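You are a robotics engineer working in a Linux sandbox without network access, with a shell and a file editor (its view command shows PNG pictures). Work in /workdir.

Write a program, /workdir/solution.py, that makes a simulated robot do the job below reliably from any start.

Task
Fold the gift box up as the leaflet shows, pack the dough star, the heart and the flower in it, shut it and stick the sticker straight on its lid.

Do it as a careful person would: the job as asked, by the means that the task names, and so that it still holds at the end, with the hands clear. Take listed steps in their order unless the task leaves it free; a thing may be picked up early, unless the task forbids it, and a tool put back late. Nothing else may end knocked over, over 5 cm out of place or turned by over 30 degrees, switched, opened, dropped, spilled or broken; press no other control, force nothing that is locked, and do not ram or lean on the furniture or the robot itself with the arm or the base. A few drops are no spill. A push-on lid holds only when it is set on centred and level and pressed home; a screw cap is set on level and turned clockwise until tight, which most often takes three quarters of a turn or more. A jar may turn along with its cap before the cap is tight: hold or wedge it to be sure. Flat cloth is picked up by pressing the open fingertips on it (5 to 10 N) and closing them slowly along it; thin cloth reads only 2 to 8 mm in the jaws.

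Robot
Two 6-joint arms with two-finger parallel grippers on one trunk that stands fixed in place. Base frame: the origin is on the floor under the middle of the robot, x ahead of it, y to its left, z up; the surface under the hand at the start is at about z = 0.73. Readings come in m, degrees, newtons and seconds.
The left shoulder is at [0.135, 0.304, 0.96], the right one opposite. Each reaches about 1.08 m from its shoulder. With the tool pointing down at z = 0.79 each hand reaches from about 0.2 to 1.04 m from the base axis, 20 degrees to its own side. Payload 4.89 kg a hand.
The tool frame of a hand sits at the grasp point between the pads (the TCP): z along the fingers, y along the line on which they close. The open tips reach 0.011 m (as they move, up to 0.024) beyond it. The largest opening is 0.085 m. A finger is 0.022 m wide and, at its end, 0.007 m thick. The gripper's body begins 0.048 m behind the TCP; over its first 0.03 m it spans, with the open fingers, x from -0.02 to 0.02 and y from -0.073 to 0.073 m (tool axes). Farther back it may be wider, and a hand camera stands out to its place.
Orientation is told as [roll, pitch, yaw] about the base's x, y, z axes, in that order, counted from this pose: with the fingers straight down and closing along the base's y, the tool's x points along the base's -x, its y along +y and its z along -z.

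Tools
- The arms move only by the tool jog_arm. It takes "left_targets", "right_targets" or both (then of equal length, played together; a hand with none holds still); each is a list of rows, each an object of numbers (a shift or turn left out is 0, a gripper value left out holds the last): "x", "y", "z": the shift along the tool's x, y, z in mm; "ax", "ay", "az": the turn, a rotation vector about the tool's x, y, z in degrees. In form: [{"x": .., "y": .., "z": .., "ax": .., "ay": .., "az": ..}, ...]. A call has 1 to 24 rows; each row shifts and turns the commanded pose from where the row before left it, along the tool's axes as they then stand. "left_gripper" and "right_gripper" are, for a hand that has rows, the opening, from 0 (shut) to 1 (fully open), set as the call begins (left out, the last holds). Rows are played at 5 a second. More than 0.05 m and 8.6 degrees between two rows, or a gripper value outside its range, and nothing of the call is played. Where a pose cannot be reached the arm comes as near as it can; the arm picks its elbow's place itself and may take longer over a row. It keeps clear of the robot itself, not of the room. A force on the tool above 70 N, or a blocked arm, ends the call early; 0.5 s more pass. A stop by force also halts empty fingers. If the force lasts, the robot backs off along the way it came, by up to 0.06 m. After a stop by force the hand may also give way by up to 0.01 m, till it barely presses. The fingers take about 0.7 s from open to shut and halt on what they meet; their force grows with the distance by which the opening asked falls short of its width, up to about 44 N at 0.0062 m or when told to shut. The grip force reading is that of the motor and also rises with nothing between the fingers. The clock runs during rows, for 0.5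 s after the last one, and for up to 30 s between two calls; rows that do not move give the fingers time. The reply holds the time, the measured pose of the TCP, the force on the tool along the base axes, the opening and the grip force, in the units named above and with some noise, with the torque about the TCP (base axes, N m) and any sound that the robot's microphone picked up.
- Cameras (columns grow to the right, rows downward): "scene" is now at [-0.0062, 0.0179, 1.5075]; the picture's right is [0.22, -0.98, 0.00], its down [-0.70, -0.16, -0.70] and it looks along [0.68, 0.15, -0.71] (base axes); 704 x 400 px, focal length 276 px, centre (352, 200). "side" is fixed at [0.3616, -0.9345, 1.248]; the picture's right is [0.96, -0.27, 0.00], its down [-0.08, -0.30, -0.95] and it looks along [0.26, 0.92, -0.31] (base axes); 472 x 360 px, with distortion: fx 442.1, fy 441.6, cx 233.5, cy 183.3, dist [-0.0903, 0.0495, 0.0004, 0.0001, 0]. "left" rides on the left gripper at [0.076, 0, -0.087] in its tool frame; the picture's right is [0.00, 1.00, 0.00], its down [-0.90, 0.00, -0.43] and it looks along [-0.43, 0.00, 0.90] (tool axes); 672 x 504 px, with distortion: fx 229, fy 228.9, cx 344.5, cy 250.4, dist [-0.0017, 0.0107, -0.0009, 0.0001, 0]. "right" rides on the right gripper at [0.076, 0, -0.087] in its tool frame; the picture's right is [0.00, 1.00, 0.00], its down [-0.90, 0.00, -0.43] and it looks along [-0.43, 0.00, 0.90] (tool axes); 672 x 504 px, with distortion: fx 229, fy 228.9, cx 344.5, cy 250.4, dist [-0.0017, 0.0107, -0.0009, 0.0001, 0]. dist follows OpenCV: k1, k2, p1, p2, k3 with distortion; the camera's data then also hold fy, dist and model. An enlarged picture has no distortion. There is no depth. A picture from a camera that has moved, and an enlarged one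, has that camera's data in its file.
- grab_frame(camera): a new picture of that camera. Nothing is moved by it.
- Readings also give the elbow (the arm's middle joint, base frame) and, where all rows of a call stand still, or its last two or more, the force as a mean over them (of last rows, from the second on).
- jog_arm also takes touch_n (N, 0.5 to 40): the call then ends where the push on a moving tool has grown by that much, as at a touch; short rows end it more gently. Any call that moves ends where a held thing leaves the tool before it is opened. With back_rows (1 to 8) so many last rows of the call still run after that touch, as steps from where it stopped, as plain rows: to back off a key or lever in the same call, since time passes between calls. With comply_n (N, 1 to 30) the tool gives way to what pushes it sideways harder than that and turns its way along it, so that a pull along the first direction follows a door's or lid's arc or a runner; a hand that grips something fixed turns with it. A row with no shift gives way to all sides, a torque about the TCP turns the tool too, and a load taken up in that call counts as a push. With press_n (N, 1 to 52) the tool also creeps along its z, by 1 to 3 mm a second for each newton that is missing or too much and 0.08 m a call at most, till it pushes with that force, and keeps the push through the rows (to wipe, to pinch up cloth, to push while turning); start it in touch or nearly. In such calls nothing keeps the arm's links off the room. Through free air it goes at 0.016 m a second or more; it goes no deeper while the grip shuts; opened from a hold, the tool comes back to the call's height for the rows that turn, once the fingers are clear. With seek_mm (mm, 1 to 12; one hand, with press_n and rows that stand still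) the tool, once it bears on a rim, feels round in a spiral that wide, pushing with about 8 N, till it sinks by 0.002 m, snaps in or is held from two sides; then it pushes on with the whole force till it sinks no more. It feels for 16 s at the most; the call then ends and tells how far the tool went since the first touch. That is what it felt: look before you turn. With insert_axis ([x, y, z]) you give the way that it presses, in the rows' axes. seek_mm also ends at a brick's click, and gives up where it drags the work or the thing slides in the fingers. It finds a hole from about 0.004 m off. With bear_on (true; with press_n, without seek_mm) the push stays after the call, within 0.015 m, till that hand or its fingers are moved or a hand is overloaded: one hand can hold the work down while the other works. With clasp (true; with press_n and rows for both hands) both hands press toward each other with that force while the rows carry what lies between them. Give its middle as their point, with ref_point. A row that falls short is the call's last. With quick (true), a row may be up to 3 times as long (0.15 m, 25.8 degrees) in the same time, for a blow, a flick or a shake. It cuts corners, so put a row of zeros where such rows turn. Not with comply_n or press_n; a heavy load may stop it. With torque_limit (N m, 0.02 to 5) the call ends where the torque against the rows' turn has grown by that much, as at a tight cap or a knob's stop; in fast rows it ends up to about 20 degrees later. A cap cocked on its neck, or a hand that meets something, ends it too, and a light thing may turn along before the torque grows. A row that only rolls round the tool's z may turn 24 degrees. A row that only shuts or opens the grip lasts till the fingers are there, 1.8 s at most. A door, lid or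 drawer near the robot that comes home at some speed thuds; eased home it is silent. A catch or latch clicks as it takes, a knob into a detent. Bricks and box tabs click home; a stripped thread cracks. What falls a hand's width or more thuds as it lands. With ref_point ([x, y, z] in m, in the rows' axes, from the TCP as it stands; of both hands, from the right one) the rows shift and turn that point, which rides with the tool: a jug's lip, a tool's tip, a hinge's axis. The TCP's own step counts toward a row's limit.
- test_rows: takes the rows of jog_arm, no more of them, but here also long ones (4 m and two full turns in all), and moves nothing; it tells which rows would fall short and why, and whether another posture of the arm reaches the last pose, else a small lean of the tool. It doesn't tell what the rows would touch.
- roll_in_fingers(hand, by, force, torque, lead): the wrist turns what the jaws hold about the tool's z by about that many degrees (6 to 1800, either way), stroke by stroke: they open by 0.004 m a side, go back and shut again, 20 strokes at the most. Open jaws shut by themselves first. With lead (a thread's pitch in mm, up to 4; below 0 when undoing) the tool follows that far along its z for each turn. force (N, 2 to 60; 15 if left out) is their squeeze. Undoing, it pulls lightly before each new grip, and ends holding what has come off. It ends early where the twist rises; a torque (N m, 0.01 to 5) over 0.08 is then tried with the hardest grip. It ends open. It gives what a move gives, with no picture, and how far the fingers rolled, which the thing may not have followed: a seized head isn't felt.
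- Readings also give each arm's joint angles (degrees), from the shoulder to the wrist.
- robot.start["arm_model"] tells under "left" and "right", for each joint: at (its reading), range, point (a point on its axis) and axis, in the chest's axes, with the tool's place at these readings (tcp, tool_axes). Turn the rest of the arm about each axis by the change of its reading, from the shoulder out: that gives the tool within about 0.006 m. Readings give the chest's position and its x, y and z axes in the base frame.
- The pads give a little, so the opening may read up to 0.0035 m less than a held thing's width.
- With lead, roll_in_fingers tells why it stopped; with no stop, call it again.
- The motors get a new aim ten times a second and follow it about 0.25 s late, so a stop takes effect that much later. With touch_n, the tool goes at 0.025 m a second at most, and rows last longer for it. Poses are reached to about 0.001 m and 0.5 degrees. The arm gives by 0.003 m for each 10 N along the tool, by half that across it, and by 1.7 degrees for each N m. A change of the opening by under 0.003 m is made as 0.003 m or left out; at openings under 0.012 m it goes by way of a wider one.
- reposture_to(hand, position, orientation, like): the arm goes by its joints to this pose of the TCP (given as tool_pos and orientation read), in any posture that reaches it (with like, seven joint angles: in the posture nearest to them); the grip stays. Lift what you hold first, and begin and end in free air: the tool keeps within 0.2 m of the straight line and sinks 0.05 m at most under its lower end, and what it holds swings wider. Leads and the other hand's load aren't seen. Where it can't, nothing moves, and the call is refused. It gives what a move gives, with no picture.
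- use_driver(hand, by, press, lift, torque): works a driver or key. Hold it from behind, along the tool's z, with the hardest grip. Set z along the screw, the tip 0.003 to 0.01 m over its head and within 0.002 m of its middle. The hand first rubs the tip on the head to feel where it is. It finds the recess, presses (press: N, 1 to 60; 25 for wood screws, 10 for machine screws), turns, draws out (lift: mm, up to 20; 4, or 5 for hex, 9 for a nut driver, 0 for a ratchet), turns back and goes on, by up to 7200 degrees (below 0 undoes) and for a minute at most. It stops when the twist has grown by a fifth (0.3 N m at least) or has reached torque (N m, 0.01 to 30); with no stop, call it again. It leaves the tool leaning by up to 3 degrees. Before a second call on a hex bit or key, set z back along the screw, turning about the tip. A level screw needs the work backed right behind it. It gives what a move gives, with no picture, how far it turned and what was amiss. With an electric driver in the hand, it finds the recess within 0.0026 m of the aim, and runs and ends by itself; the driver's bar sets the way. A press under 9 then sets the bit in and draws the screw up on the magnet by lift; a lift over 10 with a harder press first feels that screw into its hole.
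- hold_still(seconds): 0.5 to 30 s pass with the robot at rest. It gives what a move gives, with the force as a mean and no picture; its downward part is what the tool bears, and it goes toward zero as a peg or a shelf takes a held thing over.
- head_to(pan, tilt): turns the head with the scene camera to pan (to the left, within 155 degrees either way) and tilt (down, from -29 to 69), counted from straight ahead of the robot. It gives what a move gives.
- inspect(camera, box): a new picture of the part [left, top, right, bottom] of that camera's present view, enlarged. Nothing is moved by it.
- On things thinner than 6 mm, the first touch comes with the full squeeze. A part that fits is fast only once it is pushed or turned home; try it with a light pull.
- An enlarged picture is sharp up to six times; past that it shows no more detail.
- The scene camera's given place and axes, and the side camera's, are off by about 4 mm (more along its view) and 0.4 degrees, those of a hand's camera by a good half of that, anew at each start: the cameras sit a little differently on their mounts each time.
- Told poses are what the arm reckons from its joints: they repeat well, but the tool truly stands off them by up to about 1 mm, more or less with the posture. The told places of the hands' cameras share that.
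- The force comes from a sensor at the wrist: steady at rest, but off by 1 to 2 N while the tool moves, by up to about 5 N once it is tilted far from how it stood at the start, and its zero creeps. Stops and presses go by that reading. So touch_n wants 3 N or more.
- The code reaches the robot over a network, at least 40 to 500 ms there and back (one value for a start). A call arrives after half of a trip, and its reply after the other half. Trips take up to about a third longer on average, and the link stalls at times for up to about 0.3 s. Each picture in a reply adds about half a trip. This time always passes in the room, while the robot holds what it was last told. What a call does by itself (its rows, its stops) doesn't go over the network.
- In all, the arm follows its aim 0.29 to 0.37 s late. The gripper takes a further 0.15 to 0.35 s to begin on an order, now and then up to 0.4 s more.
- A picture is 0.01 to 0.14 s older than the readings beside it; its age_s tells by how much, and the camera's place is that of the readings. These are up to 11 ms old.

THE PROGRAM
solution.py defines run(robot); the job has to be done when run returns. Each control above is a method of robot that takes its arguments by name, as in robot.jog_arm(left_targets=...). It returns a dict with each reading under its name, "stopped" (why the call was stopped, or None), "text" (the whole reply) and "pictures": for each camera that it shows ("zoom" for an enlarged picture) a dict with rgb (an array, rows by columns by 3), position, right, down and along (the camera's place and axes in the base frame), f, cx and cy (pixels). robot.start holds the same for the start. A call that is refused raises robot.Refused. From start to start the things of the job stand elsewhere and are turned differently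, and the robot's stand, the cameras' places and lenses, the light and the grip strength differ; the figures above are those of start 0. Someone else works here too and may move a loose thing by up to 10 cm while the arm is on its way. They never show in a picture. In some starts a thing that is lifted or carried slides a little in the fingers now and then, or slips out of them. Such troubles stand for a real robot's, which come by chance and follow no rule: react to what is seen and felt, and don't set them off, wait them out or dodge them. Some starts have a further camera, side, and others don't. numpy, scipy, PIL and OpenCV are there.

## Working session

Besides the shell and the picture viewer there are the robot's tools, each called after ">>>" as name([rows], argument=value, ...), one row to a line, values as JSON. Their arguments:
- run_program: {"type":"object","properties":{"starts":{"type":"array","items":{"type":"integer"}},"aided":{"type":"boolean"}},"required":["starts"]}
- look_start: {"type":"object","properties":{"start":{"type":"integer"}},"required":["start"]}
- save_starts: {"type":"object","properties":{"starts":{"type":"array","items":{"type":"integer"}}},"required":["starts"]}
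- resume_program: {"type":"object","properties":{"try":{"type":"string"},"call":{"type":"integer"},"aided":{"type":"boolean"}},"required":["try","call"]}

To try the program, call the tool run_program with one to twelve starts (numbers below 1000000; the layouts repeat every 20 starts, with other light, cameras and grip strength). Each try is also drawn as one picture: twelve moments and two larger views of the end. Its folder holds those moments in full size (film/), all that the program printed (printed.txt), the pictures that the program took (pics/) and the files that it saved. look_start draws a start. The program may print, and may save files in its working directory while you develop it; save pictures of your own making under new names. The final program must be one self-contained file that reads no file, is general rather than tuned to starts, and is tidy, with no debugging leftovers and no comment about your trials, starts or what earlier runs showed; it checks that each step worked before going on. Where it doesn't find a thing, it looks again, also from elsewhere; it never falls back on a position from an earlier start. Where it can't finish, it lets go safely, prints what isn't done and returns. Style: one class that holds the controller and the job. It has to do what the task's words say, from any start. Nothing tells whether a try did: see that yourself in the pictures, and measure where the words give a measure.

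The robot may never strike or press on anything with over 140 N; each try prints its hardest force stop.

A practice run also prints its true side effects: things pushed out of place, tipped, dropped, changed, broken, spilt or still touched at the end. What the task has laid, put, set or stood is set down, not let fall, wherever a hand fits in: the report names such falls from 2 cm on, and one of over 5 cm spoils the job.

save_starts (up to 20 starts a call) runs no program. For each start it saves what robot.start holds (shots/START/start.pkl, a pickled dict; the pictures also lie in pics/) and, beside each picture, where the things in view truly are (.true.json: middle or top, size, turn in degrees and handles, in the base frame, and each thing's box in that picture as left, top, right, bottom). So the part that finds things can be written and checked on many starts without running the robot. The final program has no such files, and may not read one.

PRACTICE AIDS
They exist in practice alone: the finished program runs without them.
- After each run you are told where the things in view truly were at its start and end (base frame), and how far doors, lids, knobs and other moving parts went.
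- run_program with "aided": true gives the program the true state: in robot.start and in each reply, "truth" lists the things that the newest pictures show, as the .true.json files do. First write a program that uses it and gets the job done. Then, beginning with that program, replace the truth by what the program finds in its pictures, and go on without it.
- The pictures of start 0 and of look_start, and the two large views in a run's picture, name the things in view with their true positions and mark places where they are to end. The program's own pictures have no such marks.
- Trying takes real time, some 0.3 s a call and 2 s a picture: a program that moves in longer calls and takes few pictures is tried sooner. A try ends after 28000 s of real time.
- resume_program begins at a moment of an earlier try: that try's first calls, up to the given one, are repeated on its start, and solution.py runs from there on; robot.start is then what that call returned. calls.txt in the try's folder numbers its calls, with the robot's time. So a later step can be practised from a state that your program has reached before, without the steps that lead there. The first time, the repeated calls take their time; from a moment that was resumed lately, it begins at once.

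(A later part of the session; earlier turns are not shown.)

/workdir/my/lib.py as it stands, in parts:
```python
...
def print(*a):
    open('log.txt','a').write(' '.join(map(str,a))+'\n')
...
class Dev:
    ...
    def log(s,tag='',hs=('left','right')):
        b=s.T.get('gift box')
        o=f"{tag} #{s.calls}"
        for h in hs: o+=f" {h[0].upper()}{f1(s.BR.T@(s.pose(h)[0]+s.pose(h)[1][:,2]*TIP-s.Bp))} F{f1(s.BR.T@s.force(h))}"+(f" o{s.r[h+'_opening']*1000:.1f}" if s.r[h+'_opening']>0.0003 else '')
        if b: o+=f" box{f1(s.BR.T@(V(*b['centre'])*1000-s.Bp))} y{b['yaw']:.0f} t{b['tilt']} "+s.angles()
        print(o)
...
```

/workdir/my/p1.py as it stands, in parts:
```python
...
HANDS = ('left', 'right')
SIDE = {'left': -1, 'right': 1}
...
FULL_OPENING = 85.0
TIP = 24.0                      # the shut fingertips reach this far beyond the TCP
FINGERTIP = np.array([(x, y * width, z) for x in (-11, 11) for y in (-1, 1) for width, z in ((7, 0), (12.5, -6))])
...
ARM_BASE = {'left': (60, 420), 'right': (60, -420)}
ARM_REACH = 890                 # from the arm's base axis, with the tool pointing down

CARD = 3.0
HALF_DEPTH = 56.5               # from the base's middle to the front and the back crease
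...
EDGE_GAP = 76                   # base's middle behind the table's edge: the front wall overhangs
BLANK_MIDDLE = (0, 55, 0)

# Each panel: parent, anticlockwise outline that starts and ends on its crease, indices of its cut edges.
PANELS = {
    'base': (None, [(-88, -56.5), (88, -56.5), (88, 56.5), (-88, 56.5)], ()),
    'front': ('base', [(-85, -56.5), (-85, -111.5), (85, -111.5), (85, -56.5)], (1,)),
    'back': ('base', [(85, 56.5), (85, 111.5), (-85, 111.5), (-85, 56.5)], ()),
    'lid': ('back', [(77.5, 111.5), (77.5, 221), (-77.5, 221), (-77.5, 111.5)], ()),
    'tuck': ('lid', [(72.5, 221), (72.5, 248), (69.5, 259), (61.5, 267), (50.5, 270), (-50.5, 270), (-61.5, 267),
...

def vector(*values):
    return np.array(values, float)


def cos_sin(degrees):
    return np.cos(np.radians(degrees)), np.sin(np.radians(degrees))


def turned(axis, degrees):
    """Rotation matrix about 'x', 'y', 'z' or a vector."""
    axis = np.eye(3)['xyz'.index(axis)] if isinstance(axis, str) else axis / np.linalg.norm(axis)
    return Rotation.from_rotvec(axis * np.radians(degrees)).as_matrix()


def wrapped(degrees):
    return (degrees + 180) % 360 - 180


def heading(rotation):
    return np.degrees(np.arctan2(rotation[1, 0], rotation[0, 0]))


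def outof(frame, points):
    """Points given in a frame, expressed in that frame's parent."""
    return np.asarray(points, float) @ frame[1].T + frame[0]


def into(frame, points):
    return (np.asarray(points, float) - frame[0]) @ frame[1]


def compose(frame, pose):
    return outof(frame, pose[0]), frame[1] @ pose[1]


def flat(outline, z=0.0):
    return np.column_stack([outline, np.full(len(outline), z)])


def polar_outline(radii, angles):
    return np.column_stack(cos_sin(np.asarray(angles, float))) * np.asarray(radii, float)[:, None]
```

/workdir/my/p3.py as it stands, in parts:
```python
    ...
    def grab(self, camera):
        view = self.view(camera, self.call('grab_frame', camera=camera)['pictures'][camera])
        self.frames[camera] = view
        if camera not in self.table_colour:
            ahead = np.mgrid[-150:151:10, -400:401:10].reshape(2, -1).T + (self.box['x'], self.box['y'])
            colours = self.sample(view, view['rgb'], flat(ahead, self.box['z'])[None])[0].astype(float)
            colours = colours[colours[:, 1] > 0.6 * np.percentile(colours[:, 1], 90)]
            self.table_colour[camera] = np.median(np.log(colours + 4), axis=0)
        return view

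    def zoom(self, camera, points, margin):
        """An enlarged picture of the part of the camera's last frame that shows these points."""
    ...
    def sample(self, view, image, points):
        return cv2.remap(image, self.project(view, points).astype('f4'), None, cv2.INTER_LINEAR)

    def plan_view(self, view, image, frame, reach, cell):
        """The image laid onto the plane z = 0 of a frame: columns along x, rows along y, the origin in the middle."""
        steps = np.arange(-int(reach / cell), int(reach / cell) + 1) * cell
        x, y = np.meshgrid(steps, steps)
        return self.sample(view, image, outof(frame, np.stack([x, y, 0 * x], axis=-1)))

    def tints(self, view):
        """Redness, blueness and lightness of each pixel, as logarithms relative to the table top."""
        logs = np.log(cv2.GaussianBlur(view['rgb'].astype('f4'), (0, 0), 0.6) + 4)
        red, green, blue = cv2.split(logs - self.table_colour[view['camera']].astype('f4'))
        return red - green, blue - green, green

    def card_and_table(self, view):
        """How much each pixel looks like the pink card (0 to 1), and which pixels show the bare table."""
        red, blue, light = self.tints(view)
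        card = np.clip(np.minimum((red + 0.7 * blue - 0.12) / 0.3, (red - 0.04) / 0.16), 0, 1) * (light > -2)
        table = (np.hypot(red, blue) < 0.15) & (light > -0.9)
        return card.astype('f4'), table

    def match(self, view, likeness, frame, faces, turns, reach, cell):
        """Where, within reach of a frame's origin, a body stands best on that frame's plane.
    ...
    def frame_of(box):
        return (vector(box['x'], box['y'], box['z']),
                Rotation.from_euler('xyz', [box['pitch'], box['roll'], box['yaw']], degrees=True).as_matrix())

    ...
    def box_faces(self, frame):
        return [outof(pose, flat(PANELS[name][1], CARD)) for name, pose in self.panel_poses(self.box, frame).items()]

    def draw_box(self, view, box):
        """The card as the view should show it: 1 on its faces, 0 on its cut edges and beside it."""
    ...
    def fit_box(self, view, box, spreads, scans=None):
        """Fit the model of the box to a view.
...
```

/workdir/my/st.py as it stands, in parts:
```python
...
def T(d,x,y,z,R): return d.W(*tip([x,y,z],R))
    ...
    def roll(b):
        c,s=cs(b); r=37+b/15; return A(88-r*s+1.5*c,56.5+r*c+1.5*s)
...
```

View /workdir/my/a.png

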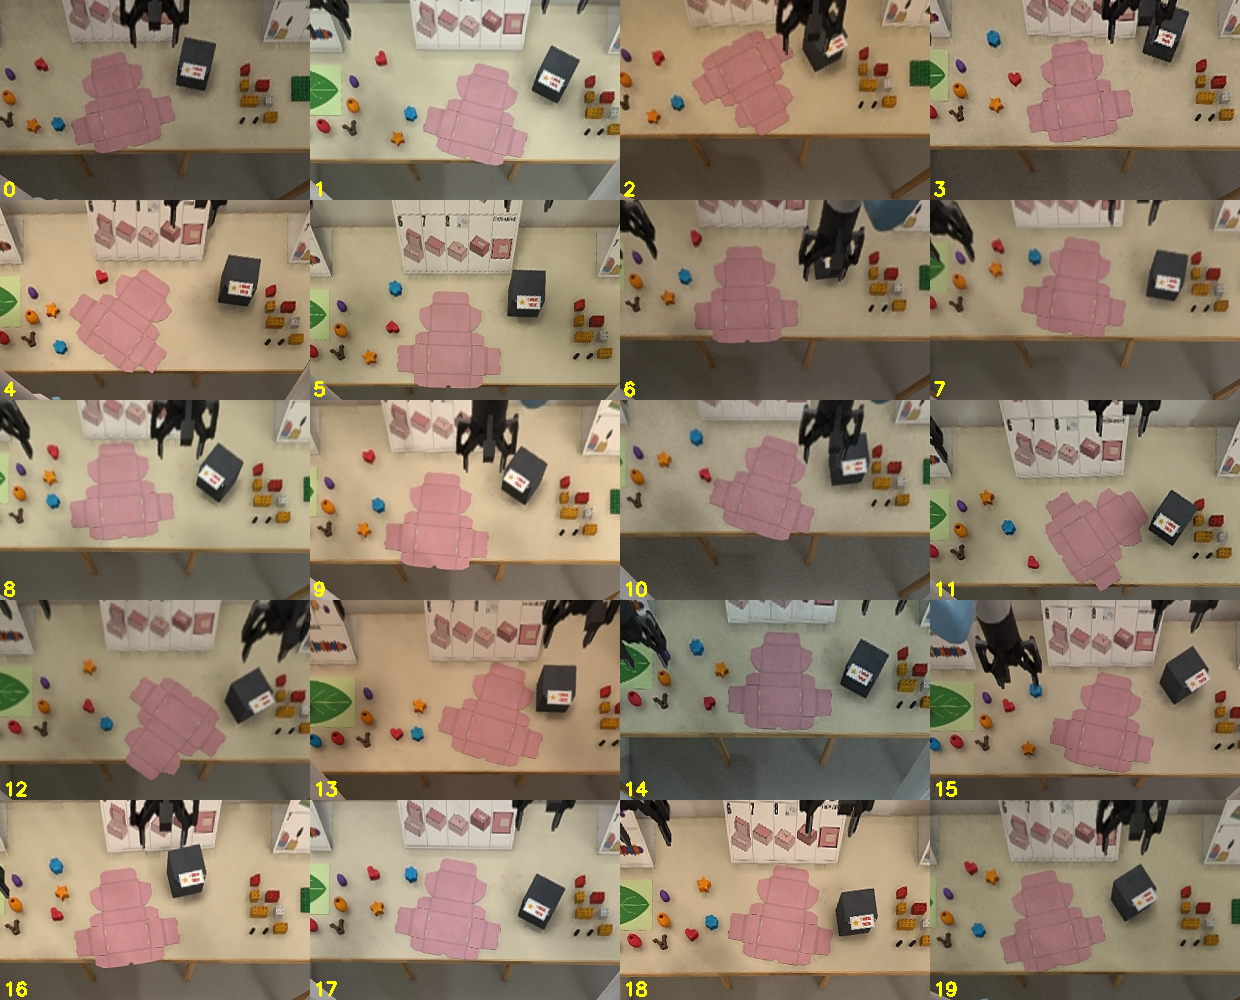

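```bash
cd /workdir && python3 - <<'E'
s=open('my/p1.py').read()
s=s.replace('''def polar_outline(''','''def unit(direction):
    return direction / np.linalg.norm(direction)


def tool(right=0.0, back=0.0, closing=(-1, 0, 0)):
    """Tool orientation in the box frame, with the hand leaning by so many degrees toward +x and toward +y."""
    along = -unit(vector(np.tan(np.radians(right)), np.tan(np.radians(back)), 1))
    across = unit(vector(*closing) - along * (along @ closing))
    return np.column_stack([np.cross(across, along), across, along])


def crosswise(hand, outward, back=0.0):
    """Tool orientation with the fingers closing along y and the hand's camera on the outer side."""
    return tool(SIDE[hand] * outward, back, (0, -SIDE[hand], 0))


def raised(pose, height):
    return pose[0] + (0, 0, height), pose[1]


def backed(pose, distance):
    return pose[0] - pose[1][:, 2] * distance, pose[1]


def twist(start, end):
    return Rotation.from_matrix(start[1].T @ end[1]).as_rotvec()


def between(start, end, share):
    return start[0] + share * (end[0] - start[0]), start[1] @ Rotation.from_rotvec(share * twist(start, end)).as_matrix()


def row_between(start, end):
    shift = into(backed(start, TIP), backed(end, TIP)[0])
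    return dict(zip(('x', 'y', 'z', 'ax', 'ay', 'az'), map(float, [*shift, *np.degrees(twist(start, end))])))


def polar_outline(''')
s=s.replace('''BLANK_MIDDLE = (0, 55, 0)
''','''BLANK_MIDDLE = (0, 55, 0)
PRESS_SPOTS = np.array([(side * x, y, 0) for side in (-1, 1) for x, y in (
    (55, -84), (55, 0), (115, -30), (115, 30), (175, -25), (175, 25), (55, 84), (45, 140), (45, 195), (35, 245))])
FINGER_ROOM = np.array([(side * x, y, 0) for side in (-1, 1) for x in (220, 240) for y in (-15, 0, 15)])
HAND_ROOM = np.array([(215, y, 0) for y in range(-90, 270, 20)] + [(x, y, 0) for x in range(230, 340, 20) for y in (-30, 30)])
''')
open('my/p1.py','w').write(s)
E
cat > my/p2.py <<'E'


class GiftBoxJob:
    """The controller of the two arms, and the job that it does with them."""

    def __init__(self, robot):
        self.robot = robot
        self.reading = robot.start
        self.aim = {hand: self.pose(hand) for hand in HANDS}
        self.holder = None
        self.frames = {}
        self.table_colour = {}
        self.scene_correction = np.zeros(3), np.eye(3)
        self.box = {**dict.fromkeys([*PANELS, 'y', 'pitch', 'roll'], 0.0), 'x': 700.0, 'z': TABLE_HEIGHT, 'yaw': -90.0}
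        self.edge = None
        self.clearance = None

    # ------------------------------------------------------------------ moving the hands

    def call(self, control, **arguments):
        reply = getattr(self.robot, control)(**arguments)
        if 'left_tool_pos' in reply:
            self.reading = reply
        return reply

    def pose(self, hand):
        """The measured pose of the place that the fingertips have when they are shut."""
        rotation = Rotation.from_euler('xyz', self.reading[hand + '_orientation'], degrees=True).as_matrix() * (-1, 1, -1)
        return backed((1000 * np.array(self.reading[hand + '_tool_pos']), rotation), -TIP)

    def lifting_force(self, hand):
        return self.reading[hand + '_ft_force'][2]

    def opening(self, hand):
        return 1000 * self.reading[hand + '_opening']

    @property
    def frame(self):
        return self.frame_of(self.box)

    def at(self, x, y, z, rotation):
        return compose(self.frame, (vector(x, y, z), rotation))

    def touching(self, point, normal, rotation, gap=CARD / 2):
        """The pose in which the shut fingertips bear on a face of the box through that point."""
        normal = vector(*normal)
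        return self.at(*(point + normal * (gap - (FINGERTIP @ rotation.T @ normal).min())), rotation)

    def tracks(self, paths, step):
        """The paths cut into rows, so that both hands pass their poses together."""
        tracks = {hand: [self.aim[hand]] for hand in paths}
        for leg in range(max(map(len, paths.values()))):
            ends = {hand: (tracks[hand][-1], path[min(leg, len(path) - 1)]) for hand, path in paths.items()}
            count = max(max(np.linalg.norm(end[0] - start[0]) / step, np.degrees(np.linalg.norm(twist(start, end))) / 8)
                        for start, end in ends.values())
            count = max(1, int(np.ceil(count - 1e-3)))
            for hand, (start, end) in ends.items():
                tracks[hand] += [between(start, end, (k + 1) / count) for k in range(count)]
        return tracks

    def move(self, paths, openings=None, step=45, wait=0, **options):
        """Lead one hand or both through their poses. Returns the text of the replies."""
        paths = {hand: [*path, *path[-1:] * wait] for hand, path in paths.items()}
        grips = {hand + '_gripper': opening / FULL_OPENING for hand, opening in (openings or {}).items()}
        text = ''
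        while all(paths.values()):
            tracks = self.tracks(paths, step)
            rows = {hand + '_targets': list(map(row_between, track[:24], track[1:])) for hand, track in tracks.items()}
            reply = self.call('jog_arm', **rows, **grips, **options)
            text += reply['text']
            played = 24
            for hand, track in tracks.items():
                self.aim[hand] = self.pose(hand) if reply['stopped'] or 'short by' in reply['text'] else track[:25][-1]
            if reply['stopped']:
                if 'left the tool' in reply['stopped']:
                    played = int(re.search(r'\d+|$', reply['stopped']).group() or 1) - 1
                elif 'touch_n' in options:
                    break
                else:
                    raise RuntimeError(f"a hand was stopped ({reply['stopped']})")
            paths = {hand: track[played + 1:] for hand, track in tracks.items()}
            grips = {}
        return text

    def go(self, hand, *poses, opening=None, **options):
        return self.move({hand: poses}, None if opening is None else {hand: opening}, **options)

    def grip(self, hand, opening):
        self.go(hand, self.aim[hand], opening=opening, wait=4)

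    def bear_down(self, hand, force):
        """Press straight down, and keep pressing while the other hand works."""
        down = [float(v) for v in -self.aim[hand][1][2]]
        self.call('jog_arm', **{hand + '_targets': [{'x': 0.0}] * 8}, press_n=force, bear_on=True, insert_axis=down)
        self.aim[hand] = self.pose(hand)

    def lift_off(self, hand, height=30):
        self.go(hand, raised(self.pose(hand), height), wait=1)
        self.aim[hand] = self.pose(hand)

    def beside(self, hand):
        """Where a hand waits next to the box, out of the head camera's view of it."""
        return self.at(SIDE[hand] * 260, -40, 190, tool(SIDE[hand] * 10))

    def stand_aside(self):
        """Take both hands out of the head camera's view of the table."""
        aside = {hand: (vector(480, -SIDE[hand] * 580, self.box['z'] + 300), np.diag([-1.0, 1, -1])) for hand in HANDS}
        self.move({hand: [raised(self.aim[hand], max(0, self.box['z'] + 170 - self.aim[hand][0][2])), aside[hand]]
                   for hand in HANDS}, dict.fromkeys(HANDS, 0), wait=1)
        self.aim = {hand: self.pose(hand) for hand in HANDS}

    def let_go(self):
        """Open both hands where they are, draw them back along the fingers and take them aside."""
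        self.holder = None
        self.aim = {hand: self.pose(hand) for hand in HANDS}
        self.move({hand: [self.aim[hand]] for hand in HANDS},
                  {hand: min(self.opening(hand) + 15, FULL_OPENING) for hand in HANDS}, wait=4)
        self.move({hand: [backed(self.aim[hand], 90)] for hand in HANDS}, step=15)
        self.stand_aside()
E
sed -i 's/^CARD = 3.0/TABLE_HEIGHT = 730.0            # roughly; it is felt before the work begins\nCARD = 3.0/' my/p1.py
cat > my/p3b.py <<'E'

    def find_box(self, view, frame, turns, reach):
        """Search a view for the box as it is folded by now."""
        faces = self.box_faces((np.zeros(3), np.eye(3)))
        quality, found = self.match(view, self.card_and_table(view)[0], frame, faces, turns, reach, 5)
        if quality > 0.45:
            self.box.update(x=found[0][0], y=found[0][1], yaw=heading(found[1]))
        return quality > 0.45

    def look_at_box(self, creases=None, camera='scene'):
        """Measure where the box stands and how far its creases are folded; creases gives ranges to search."""
        scans = {name: np.arange(low, high + 1, 5) for name, (low, high) in (creases or {}).items()}
        spreads = {'x': 10, 'y': 10, 'yaw': 5, **dict.fromkeys(scans, 5)}
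        for attempt in range(3):
            view = self.zoom(camera, np.vstack(self.box_faces(self.frame)), 30)
            box, quality = self.fit_box(view, self.box, spreads, scans)
            if quality > 0.4:
                self.box = box
                return view
            if attempt:
                self.let_go()
            self.find_box(self.grab(camera), self.frame, range(-60, 61, 4), 200)
        raise RuntimeError('the box is not to be seen')

    # ------------------------------------------------------------------ the table

    def survey(self):
        """Find the table's front edge, the blank, and how much room the other things leave."""
        self.stand_aside()
        view = self.grab('scene')
        table_top = vector(700, 0, self.box['z']), turned('z', -90)
        if not self.find_box(view, table_top, range(0, 360, 4), 380):
            raise RuntimeError('the blank is not to be seen')
        self.look_at_box()
        self.find_edge(view, table_top)
        self.map_obstacles(view)

    def find_edge(self, view, table_top):
        """The edge is the line along which the light table top ends toward the robot."""
        _, blue, light = self.tints(view)
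        table = self.plan_view(view, self.card_and_table(view)[1].astype('f4'), table_top, 500, 2)
        brightness = self.plan_view(view, np.exp(blue + light), table_top, 500, 2)
        step = np.maximum(np.roll(brightness, -2, axis=0) - np.roll(brightness, 2, axis=0), 0) * np.roll(table, -6, axis=0)
        columns, rows = np.arange(-250, 251), np.arange(30, 260)
        best = 0
        for slant in np.arange(-12, 12.1, 0.25):
            lines = np.int32(rows[:, None] + 0.5 + columns * np.tan(np.radians(slant)))
            scores = step[np.clip(lines, 3, 490), columns + 250].mean(axis=1)
            if scores.max() > best:
                best = scores.max()
                self.edge = compose(table_top, (vector(0, 2 * (rows[scores.argmax()] - 250), 0), turned('z', slant)))
        if best < 0.1:
            raise RuntimeError("the table's edge is not to be seen")

    def map_obstacles(self, view):
        """Maps, in the edge's frame, of the distance to the nearest thing and to the nearest tall thing."""
        things = ~self.card_and_table(view)[1] & (cv2.dilate(self.draw_box(view, self.box), np.ones((7, 7), 'u1')) == 0)
        low, high = (self.plan_view(view, things.astype('f4'), raised(self.edge, z), 600, 4) > 0.5 for z in (0, 60))
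        low[:155] = False
        self.clearance = [4 * cv2.distanceTransform(1 - cv2.morphologyEx(np.uint8(mask), cv2.MORPH_OPEN, np.ones((size, size), 'u1')),
                                                    cv2.DIST_L2, 5) for mask, size in ((low, 4), (low & high, 12))]

    def room(self, points, tall=False):
        cells = np.clip(np.int32(points[..., :2] / 4 + 150.5), 0, 300)
        return self.clearance[tall][cells[..., 1], cells[..., 0]]

    def crowding(self, points, tall=False):
        """A cost for points, given in the edge's frame, that come near to other things."""
        return (np.maximum(1 - self.room(points, tall) / 30, 0) ** 2).max(axis=-1)
E
cat > my/p4.py <<'E'

    # ------------------------------------------------------------------ bringing the blank to the table's edge

    @staticmethod
    def placed(points, places):
        """Points of the blank at places (x and y of its middle, and its turn) in the edge's frame."""
        x, y = (np.asarray(points, float) - BLANK_MIDDLE).T[:2]
        cos, sin = cos_sin(places[..., 2:])
        return np.stack([places[..., :1] + cos * x - sin * y, places[..., 1:2] + sin * x + cos * y], axis=-1)

    def blank_place(self):
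        return vector(*into(self.edge, outof(self.frame, BLANK_MIDDLE))[:2], wrapped(self.box['yaw'] - heading(self.edge[1])))

    def work_place(self):
        """The place along the edge that leaves the blank and the hands the most room."""
        now = self.blank_place()[0]
        places = np.array([(x, EDGE_GAP + BLANK_MIDDLE[1], 0) for x in now + np.arange(-300, 301, 5) if abs(x) < 200])
        costs = (self.crowding(self.placed(np.vstack([BLANK_OUTLINE, FINGER_ROOM]), places))
                 + 2 * self.crowding(self.placed(HAND_ROOM, places), tall=True)
                 + np.abs(places[:, 0] - now) / 300 + np.maximum(np.abs(places[:, 0]) - 100, 0) / 150)
        return places[costs.argmin()]

    def route(self, goal):
        """Places on the way to the goal, bent round the other things and keeping the blank well on the table."""
        start = self.blank_place()
        share = np.linspace(0, 1, 21)[:, None]
        bulge = np.minimum(1, 4 * np.minimum(share, 1 - share))
        turns = (0, 360 * np.sign(start[2])) if abs(start[2]) > 110 else (0,)
        shifts = np.arange(-100, 101, 20)
        routes = np.array([start + share * (goal + (0, 0, turn) - start) + bulge * (x, y, 0)
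                           for turn in turns for x in shifts for y in shifts])
        outlines = self.placed(BLANK_OUTLINE, routes)
        costs = (self.crowding(outlines) + 3 * self.crowding(outlines, tall=True)
                 + np.maximum(85 - routes[..., 1], 0) / 10 + np.maximum(outlines[..., 1].max(axis=-1) - 400, 0) / 20)
        lengths = np.linalg.norm(np.diff(routes, axis=1) * (1, 1, 2), axis=2).sum(axis=1)
        return routes[(costs.sum(axis=1) + lengths / 40).argmin()]

    def press_tracks(self, stroke):
        """The best two spots of the blank to drag it by, as the tracks that they follow; None if no pair will do."""
        tracks = self.placed(PRESS_SPOTS, stroke).swapaxes(0, 1)
        usable = (tracks[..., 1].min(axis=1) > 25) & (self.room(tracks, tall=True).min(axis=1) > 70)
        within = {hand: [k for k in np.flatnonzero(usable) if np.linalg.norm(
            outof(self.edge, flat(tracks[k]))[:, :2] - ARM_BASE[hand], axis=1).max() < ARM_REACH] for hand in HANDS}
        best, pair = -np.inf, None
        for left in within['left']:
            for right in within['right']:
                span = tracks[right] - tracks[left]
                width, slant = np.linalg.norm(span[0]), np.degrees(np.abs(np.arctan2(span[:, 1], span[:, 0]))).max()
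                off_middle = np.linalg.norm((PRESS_SPOTS[left] + PRESS_SPOTS[right]) / 2 - BLANK_MIDDLE)
                score = min(width, 300) - off_middle - slant
                if width > 180 and slant < 55 and score > best:
                    best, pair = score, {'left': tracks[left], 'right': tracks[right]}
        return pair

    def drag(self, route):
        """Slide the blank along the first part of the route under the fingertips of both hands."""
        route = route[0] + 1.15 * (route - route[0])       # the card lags behind the fingertips
        for most in (55, 35, 20):
            tracks = self.press_tracks(route[np.abs(route[:, 2] - route[0, 2]) <= most])
            if tracks:
                break
        else:
            raise RuntimeError('the blank lies where the hands cannot drag it')
        span = tracks['right'] - tracks['left']
        slants = np.degrees(np.arctan2(span[:, 1], span[:, 0]))
        paths = {hand: [compose(self.edge, (vector(*point, 0), turned('z', slant) @ tool(SIDE[hand] * 10)))
                        for point, slant in zip(tracks[hand], slants)] for hand in HANDS}
        self.move({hand: [raised(path[0], 130), raised(path[0], 25)] for hand, path in paths.items()})
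        self.go('left', raised(paths['left'][0], -15), touch_n=4)
        self.aim = {hand: self.pose(hand) for hand in HANDS}
        felt = outof(self.pose('left'), FINGERTIP)[:, 2].min() - CARD
        rise = felt - self.edge[0][2]
        self.move({hand: [raised(path[0], rise)] for hand, path in paths.items()}, step=7, wait=1)
        far = np.linalg.norm(tracks['left'][-1] - tracks['left'][0]) + np.linalg.norm(tracks['right'][-1] - tracks['right'][0])
        every = 1 if far > 200 else 2 if far > 80 else 5
        self.move({hand: [raised(pose, rise) for pose in path[::-every][::-1]] for hand, path in paths.items()}, step=15, wait=1)
        if abs(rise) > 1.5:
            self.box['z'] = felt

    def place_blank(self):
        for _ in range(12):
            self.survey()
            goal = self.work_place()
            if (np.abs(self.blank_place() - goal) < (8, 5, 2.5)).all():
                return
            self.drag(self.route(goal))
        raise RuntimeError("the blank would not come to the table's edge")

    def calibrate(self):
        """Correct the head camera's pose by two opposite views of the blank from the left hand's camera."""
        for _ in range(3):
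            before = self.frame
            seen = []
            for turn in (-90, 90):
                self.go('left', self.at(*BLANK_MIDDLE[:2], 270, tool()) if turn > 0 else self.aim['left'],
                        self.at(*BLANK_MIDDLE[:2], 270, turned('z', turn) @ tool()), wait=2)
                self.grab('left')
                view = self.zoom('left', np.vstack(self.box_faces(self.frame)), 35)
                seen.append(self.fit_box(view, self.box, {'x': 20, 'y': 20, 'z': 5, 'yaw': 3}))
            self.go('left', self.beside('left'))
            view = self.look_at_box()
            if min(quality for _, quality in seen) > 0.4 and np.linalg.norm(self.frame[0] - before[0]) < 2:
                break
        else:
            raise RuntimeError('the hand camera does not show the blank where the head camera does')
        apparent, _ = self.fit_box(view, self.box, {'x': 10, 'y': 10, 'z': 6, 'yaw': 2, 'pitch': 0.3, 'roll': 0.3})
        self.box['yaw'] += np.mean([wrapped(box['yaw'] - self.box['yaw']) for box, _ in seen]) * 0.75
        middle = np.mean([outof(self.frame_of(box), BLANK_MIDDLE) for box, _ in seen], axis=0)
        self.box['x'], self.box['y'], _ = middle - self.frame[1] @ BLANK_MIDDLE
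        place, rotation = self.frame_of(apparent)
        correction = compose(self.frame, (-place @ rotation, rotation.T))
        self.scene_correction = compose(correction, self.scene_correction)
        self.edge = compose(correction, self.edge)
E
python3 - <<'E'
s=open('/workdir/my/p1.py').read()
s=s.replace('''

def vector(''','''BLANK_OUTLINE = np.array([(*np.add(start, share * np.subtract(end, start)), 0) for _, outline, cuts in PANELS.values()
                          for start, end in zip(outline, outline[1:]) if cuts for share in (0, 0.33, 0.67)])


def vector(''',1)
open('/workdir/my/p1.py','w').write(s)
E
cat > my/v1.py <<'E'
import sys,pickle,glob,json,time,os
exec(''.join(open(f'/workdir/my/{n}.py').read() for n in ('p1','p2','p3','p3b','p4','p5','p6','p7') if os.path.exists(f'/workdir/my/{n}.py')))
np.set_printoptions(precision=1,suppress=True,linewidth=200)
NM={'front wall':'front','back wall':'back','lid':'lid','tuck flap':'tuck'}
for h in HANDS: NM.update({f'{h} front ear':f'{h} front ear',f'{h} back ear':f'{h} back ear',f'{h} outer wall':f'{h} wall',f'{h} wall top':f'{h} rim',f'{h} inner wall':f'{h} lining',f'{h} lid wing':f'{h} wing'})
def truebox(T,b=None):
    b=dict(b or dict.fromkeys([*PANELS,'pitch','roll'],0.0)); e=T['gift box']
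    b.update(x=e['centre'][0]*1000,y=e['centre'][1]*1000,z=730.,yaw=e['yaw'])
    for k,v in NM.items():
        if 'gift box '+k in T: b[v]=T['gift box '+k]['now']
    return b
class RB: pass
def job(start):
    st=pickle.load(open(f'/workdir/shots/{start}/start.pkl','rb')); T={}
    r=RB(); r.start=st; j=GiftBoxJob(r)
    for f in glob.glob(f'/workdir/shots/{start}/pics/*.true.json'):
        t=json.load(open(f)); t=t.get('things',t) if isinstance(t,dict) else t
        for e in t: T[e['name']]=e
    j.call=lambda n,**k: st; j.T=T
    return j
def overlay(j,v,b):
    im=v['rgb'][:,:,::-1].copy(); d=j.draw_box(v,b)
    e=cv2.Canny(np.uint8(d*255),100,200)>0; im[e]=(0,255,0)
    c,t=j.card_and_table(v); m=np.dstack([t*120,d*100,c*255]).astype('u1')
    return np.hstack([im,m])
E
cat > my/v2.py <<'E'
exec(open('my/v1.py').read())
tiles=[]
for s in range(20):
    j=job(s); j.stand_aside=lambda:0; j.zoom=lambda c,p,m:j.frames[c]; t=time.time()
    j.look_at_box=lambda: j.box.update(j.fit_box(j.frames['scene'],j.box,dict(x=10,y=10,yaw=5))[0])
    j.survey(); tb=truebox(j.T); g=j.work_place(); r=j.route(g)
    P=j.placed(np.vstack([BLANK_OUTLINE,FINGER_ROOM]),g)
    pt=j.press_tracks(r[np.abs(r[:,2]-r[0,2])<=50])
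    print(s,np.array([wrapped(j.box[k]-tb[k]) for k in('x','y','yaw')]),'edge',j.edge[0][:2],'%.1f'%heading(j.edge[1]),'from',j.blank_place(),'to',g[:1],'room %d %d route %d %d'%(j.room(P).min(),j.room(j.placed(HAND_ROOM,g),True).min(),j.room(j.placed(BLANK_OUTLINE,r[2:])).min(),j.room(j.placed(BLANK_OUTLINE,r[2:]),True).min()),pt is not None,'%.1fs'%(time.time()-t))
    im=j.plan_view(j.frames['scene'],j.frames['scene']['rgb'],j.edge,600,4)[:,:,::-1].copy()
    im[j.clearance[0]==0]//=2; im[j.clearance[1]==0]=(255,0,0); im[150]=(0,255,0)
    for q in (r[5],r[10],r[15]):
        for p in j.placed(BLANK_OUTLINE,q): im[int(p[1]/4+150),int(p[0]/4+150)]=(255,255,255)
    for p in P: im[int(p[1]/4+150),int(p[0]/4+150)]=(0,0,255)
    for h in pt or ():
        for p in pt[h]: cv2.circle(im,(int(p[0]/4+150),int(p[1]/4+150)),1,(0,255,255))
    im=im[110:290][::-1].copy(); cv2.putText(im,str(s),(3,175),0,0.6,(0,255,255),2); tiles.append(im)
cv2.imwrite('my/a.png',np.vstack([np.hstack(tiles[i:i+4]) for i in range(0,20,4)]))
E
python3 my/v2.py
```

```text
0 [-10.4  -8.3   0.7] edge [504.  -0.] -89.5 from [-139.2  169.    14.2] to [-89.2] room 28 230 route 24 174 True 0.4sTraceback (most recent call last):
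  File "/workdir/my/v2.py", line 6, in <module>
    j.survey(); tb=truebox(j.T); g=j.work_place(); r=j.route(g)
    ~~~~~~~~^^
  File "<string>", line 458, in survey
RuntimeError: the blank is not to be seen
```

```bash
cd /workdir && cat > my/v3.py <<'E'
exec(open('my/v1.py').read())
tiles=[]
for s in range(20):
    j=job(s); v=j.grab('scene'); tb=truebox(j.T); r,b,l=j.tints(v); d=j.draw_box(v,tb)
    m=cv2.erode(d,np.ones((7,7)))>0.9
    tt=(vector(700,0,730),turned('z',-90))
    q,f=j.match(v,j.card_and_table(v)[0],tt,j.box_faces((np.zeros(3),np.eye(3))),range(0,360,4),380,5)
    print(s,np.exp(j.table_colour['scene']),'card r %.2f b %.2f l %.2f'%tuple(np.median(x[m]) for x in (r,b,l)),'q %.2f'%q,f[0][:2]-(tb['x'],tb['y']),round(wrapped(heading(f[1])-tb['yaw'])))
    c,t=j.card_and_table(v); tiles.append(cv2.resize(np.dstack([t*120,d*100,c*255]).astype('u1'),(308,175),interpolation=cv2.INTER_AREA))
cv2.imwrite('my/a.png',np.vstack([np.hstack(tiles[i:i+4]) for i in range(0,20,4)]))
E
python3 my/v3.py
```

```text
0 [149. 124. 108.] card r 0.17 b 0.15 l -0.17 q 0.46 [ -9. -10.] 2
1 [200. 177. 162.] card r 0.14 b 0.12 l -0.13 q 0.31 [-1.  3.] -1
2 [182. 148. 113.] card r 0.21 b 0.19 l -0.22 q 0.68 [6. 2.] 0
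3 [180. 158. 132.] card r 0.22 b 0.19 l -0.23 q 0.73 [6. 1.] -2
4 [206. 159. 139.] card r 0.11 b 0.10 l -0.11 q 0.18 [ 6. -8.] -1
5 [186. 165. 136.] card r 0.20 b 0.16 l -0.19 q 0.59 [3. 1.] 2
6 [158. 126. 112.] card r 0.14 b 0.12 l -0.15 q 0.29 [-7.  7.] 2
7 [167. 137. 120.] card r 0.16 b 0.13 l -0.15 q 0.39 [-6.  9.] 0
8 [196. 169. 149.] card r 0.15 b 0.13 l -0.14 q 0.34 [ 0. -3.] -2
9 [213. 183. 150.] card r 0.21 b 0.18 l -0.21 q 0.65 [-6.  4.] 1
10 [166. 131. 130.] card r 0.07 b 0.05 l -0.06 q 0.03 [ 306. -419.] -123
11 [169. 155. 129.] card r 0.23 b 0.19 l -0.25 q 0.76 [ 1. -1.] 1
12 [162. 140. 117.] card r 0.20 b 0.18 l -0.20 q 0.61 [-2.  2.] 0
13 [189. 144. 120.] card r 0.15 b 0.13 l -0.14 q 0.35 [ 5. -1.] 0
14 [140. 128. 120.] card r 0.16 b 0.14 l -0.14 q 0.39 [ 7. -0.] -2
15 [166. 143. 120.] card r 0.22 b 0.19 l -0.21 q 0.69 [-11.   8.] 0
16 [208. 179. 149.] card r 0.21 b 0.18 l -0.22 q 0.68 [2. 9.] 0
17 [201. 171. 160.] card r 0.13 b 0.11 l -0.13 q 0.28 [ 0. -0.] -3
18 [200. 165. 137.] card r 0.18 b 0.15 l -0.18 q 0.52 [-4. -0.] 2
19 [157. 138. 116.] card r 0.20 b 0.18 l -0.20 q 0.64 [2. 3.] -1
```

```bash
cd /workdir && python3 - <<'E'
s=open('my/p3.py').read()
a=s.index("            ahead = np.mgrid"); b=s.index("        return view\n\n    def zoom")
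s=s[:a]+'''            around = np.mgrid[-80:171:10, -480:481:10].reshape(2, -1).T + (self.box['x'], self.box['y'])
            logs = np.log(self.sample(view, view['rgb'], flat(around, self.box['z'])[None])[0] + 4.0)
            logs = logs[logs[:, 1] > np.percentile(logs[:, 1], 90) - 0.5]
            pinkness = logs @ (1, -2, 1)
            self.table_colour[camera] = np.median(logs[pinkness < np.percentile(pinkness, 25) + 0.15], axis=0)
'''+s[b:]
open('my/p3.py','w').write(s)
E
python3 my/v3.py | cut -c1-100 | awk 'NR%3==2'; python3 my/v2.py
```

```text
1 [195. 191. 162.] card r 0.24 b 0.19 l -0.20 q 0.80 [-1.  3.] -1
4 [202. 177. 142.] card r 0.24 b 0.19 l -0.21 q 0.77 [ 6. -3.] -1
7 [166. 150. 122.] card r 0.26 b 0.21 l -0.24 q 0.86 [-6.  9.] 0
10 [165. 155. 133.] card r 0.24 b 0.19 l -0.23 q 0.79 [11. -4.] 1
13 [187. 157. 122.] card r 0.24 b 0.20 l -0.23 q 0.82 [ 5. -1.] 0
16 [209. 188. 153.] card r 0.26 b 0.20 l -0.27 q 0.88 [2. 9.] 0
19 [157. 147. 120.] card r 0.26 b 0.21 l -0.27 q 0.90 [2. 3.] -1
0 [-11.2  -6.5   0.7] edge [504.  -0.] -89.5 from [-140.9  168.3   14.2] to [-95.9] room 24 28 route 24 92 True 0.4s
1 [-0.5  3.7 -0.4] edge [462.  -0.] -90.2 from [ 53.2 161.7 -15.1] to [53.2] room 56 768 route 37 343 True 0.4s
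2 [ 9.9  0.2 -0. ] edge [566.  -0.] -90.0 from [-102.4  214.4 -152. ] to [-117.4] room 16 24 route 36 68 True 0.4s
3 [ 8.1 -1.2 -0.5] edge [518.  -0.] -90.2 from [-32.7 193.2   9.7] to [-32.7] room 78 81 route 80 182 True 0.4s
4 [ 8.2 -3.6 -0.4] edge [420.  -0.] -90.0 from [-117.6  192.   -35.4] to [-82.6] room 28 672 route 23 196 True 0.4s
5 [3.3 1.2 0.4] edge [366.  -0.] -90.0 from [-63.6 149.2  -1.6] to [-63.6] room 51 692 route 60 282 True 0.4s
6 [-5.  11.9 -1.7] edge [556.  -0.] -90.2 from [-120.7  140.5    0.5] to [-100.7] room 75 40 route 76 136 True 0.4s
7 [-2.8  8.8 -0.2] edge [556.  -0.] -90.5 from [-43.5 176.3  -7.7] to [-33.5] room 31 255 route 31 256 True 0.4s
8 [-1.9 -4.9 -0.7] edge [510.  -0.] -90.5 from [-140.   201.7    5.8] to [-100.] room 75 100 route 45 142 True 0.4s
9 [-4.7  3.9 -0.1] edge [460.  -0.] -90.0 from [-110.   131.1   -5.1] to [-100.] room 39 136 route 55 139 True 0.4s
10 [11.7 -0.2 -0.5] edge [574.  -0.] -90.0 from [-37.3 154.2 -17.5] to [-37.3] room 69 48 route 19 101 True 0.4s
11 [ 4.5  1.  -0.1] edge [368.  -0.] -90.0 from [ 39.1 195.4 -57.1] to [84.1] room 28 840 route 25 348 True 0.4s
12 [-2.5  1.2  0.4] edge [462.  -0.] -90.0 from [ 58.7 122.8 144.4] to [58.7] room 24 32 route 19 19 True 0.4s
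13 [ 5.9 -1.2 -0.3] edge [416.  -0.] -90.0 from [115.7 207.7 -16.3] to [55.7] room 17 24 route 17 35 True 0.4s
14 [ 7.6 -2.2 -0.1] edge [570.  -0.] -90.5 from [ 17.7 180.7  -1.6] to [22.7] room 31 60 route 51 93 True 0.4s
15 [-8.7  8.3  0.2] edge [406.  -0.] -90.0 from [ 75.9 185.2 -11.8] to [75.9] room 33 30 route 52 103 True 0.4s
16 [ 2.4  7.3 -0. ] edge [464.  -0.] -90.0 from [-120.9  140.9    8. ] to [-80.9] room 24 28 route 24 25 True 0.4s
17 [ 1.8 -0.1 -1. ] edge [462.  -0.] -90.7 from [-62.6 178.1  -9.3] to [-62.6] room 39 700 route 21 282 True 0.4s
18 [-1.1  0.6  0.1] edge [412.  -0.] -89.7 from [ 29.8 205.  -10.2] to [9.8] room 52 28 route 31 49 True 0.4s
19 [4.1 2.9 0.1] edge [416.  -0.] -90.0 from [-142.3  179.7   13.1] to [-117.3] room 70 28 route 60 80 True 0.4s
```

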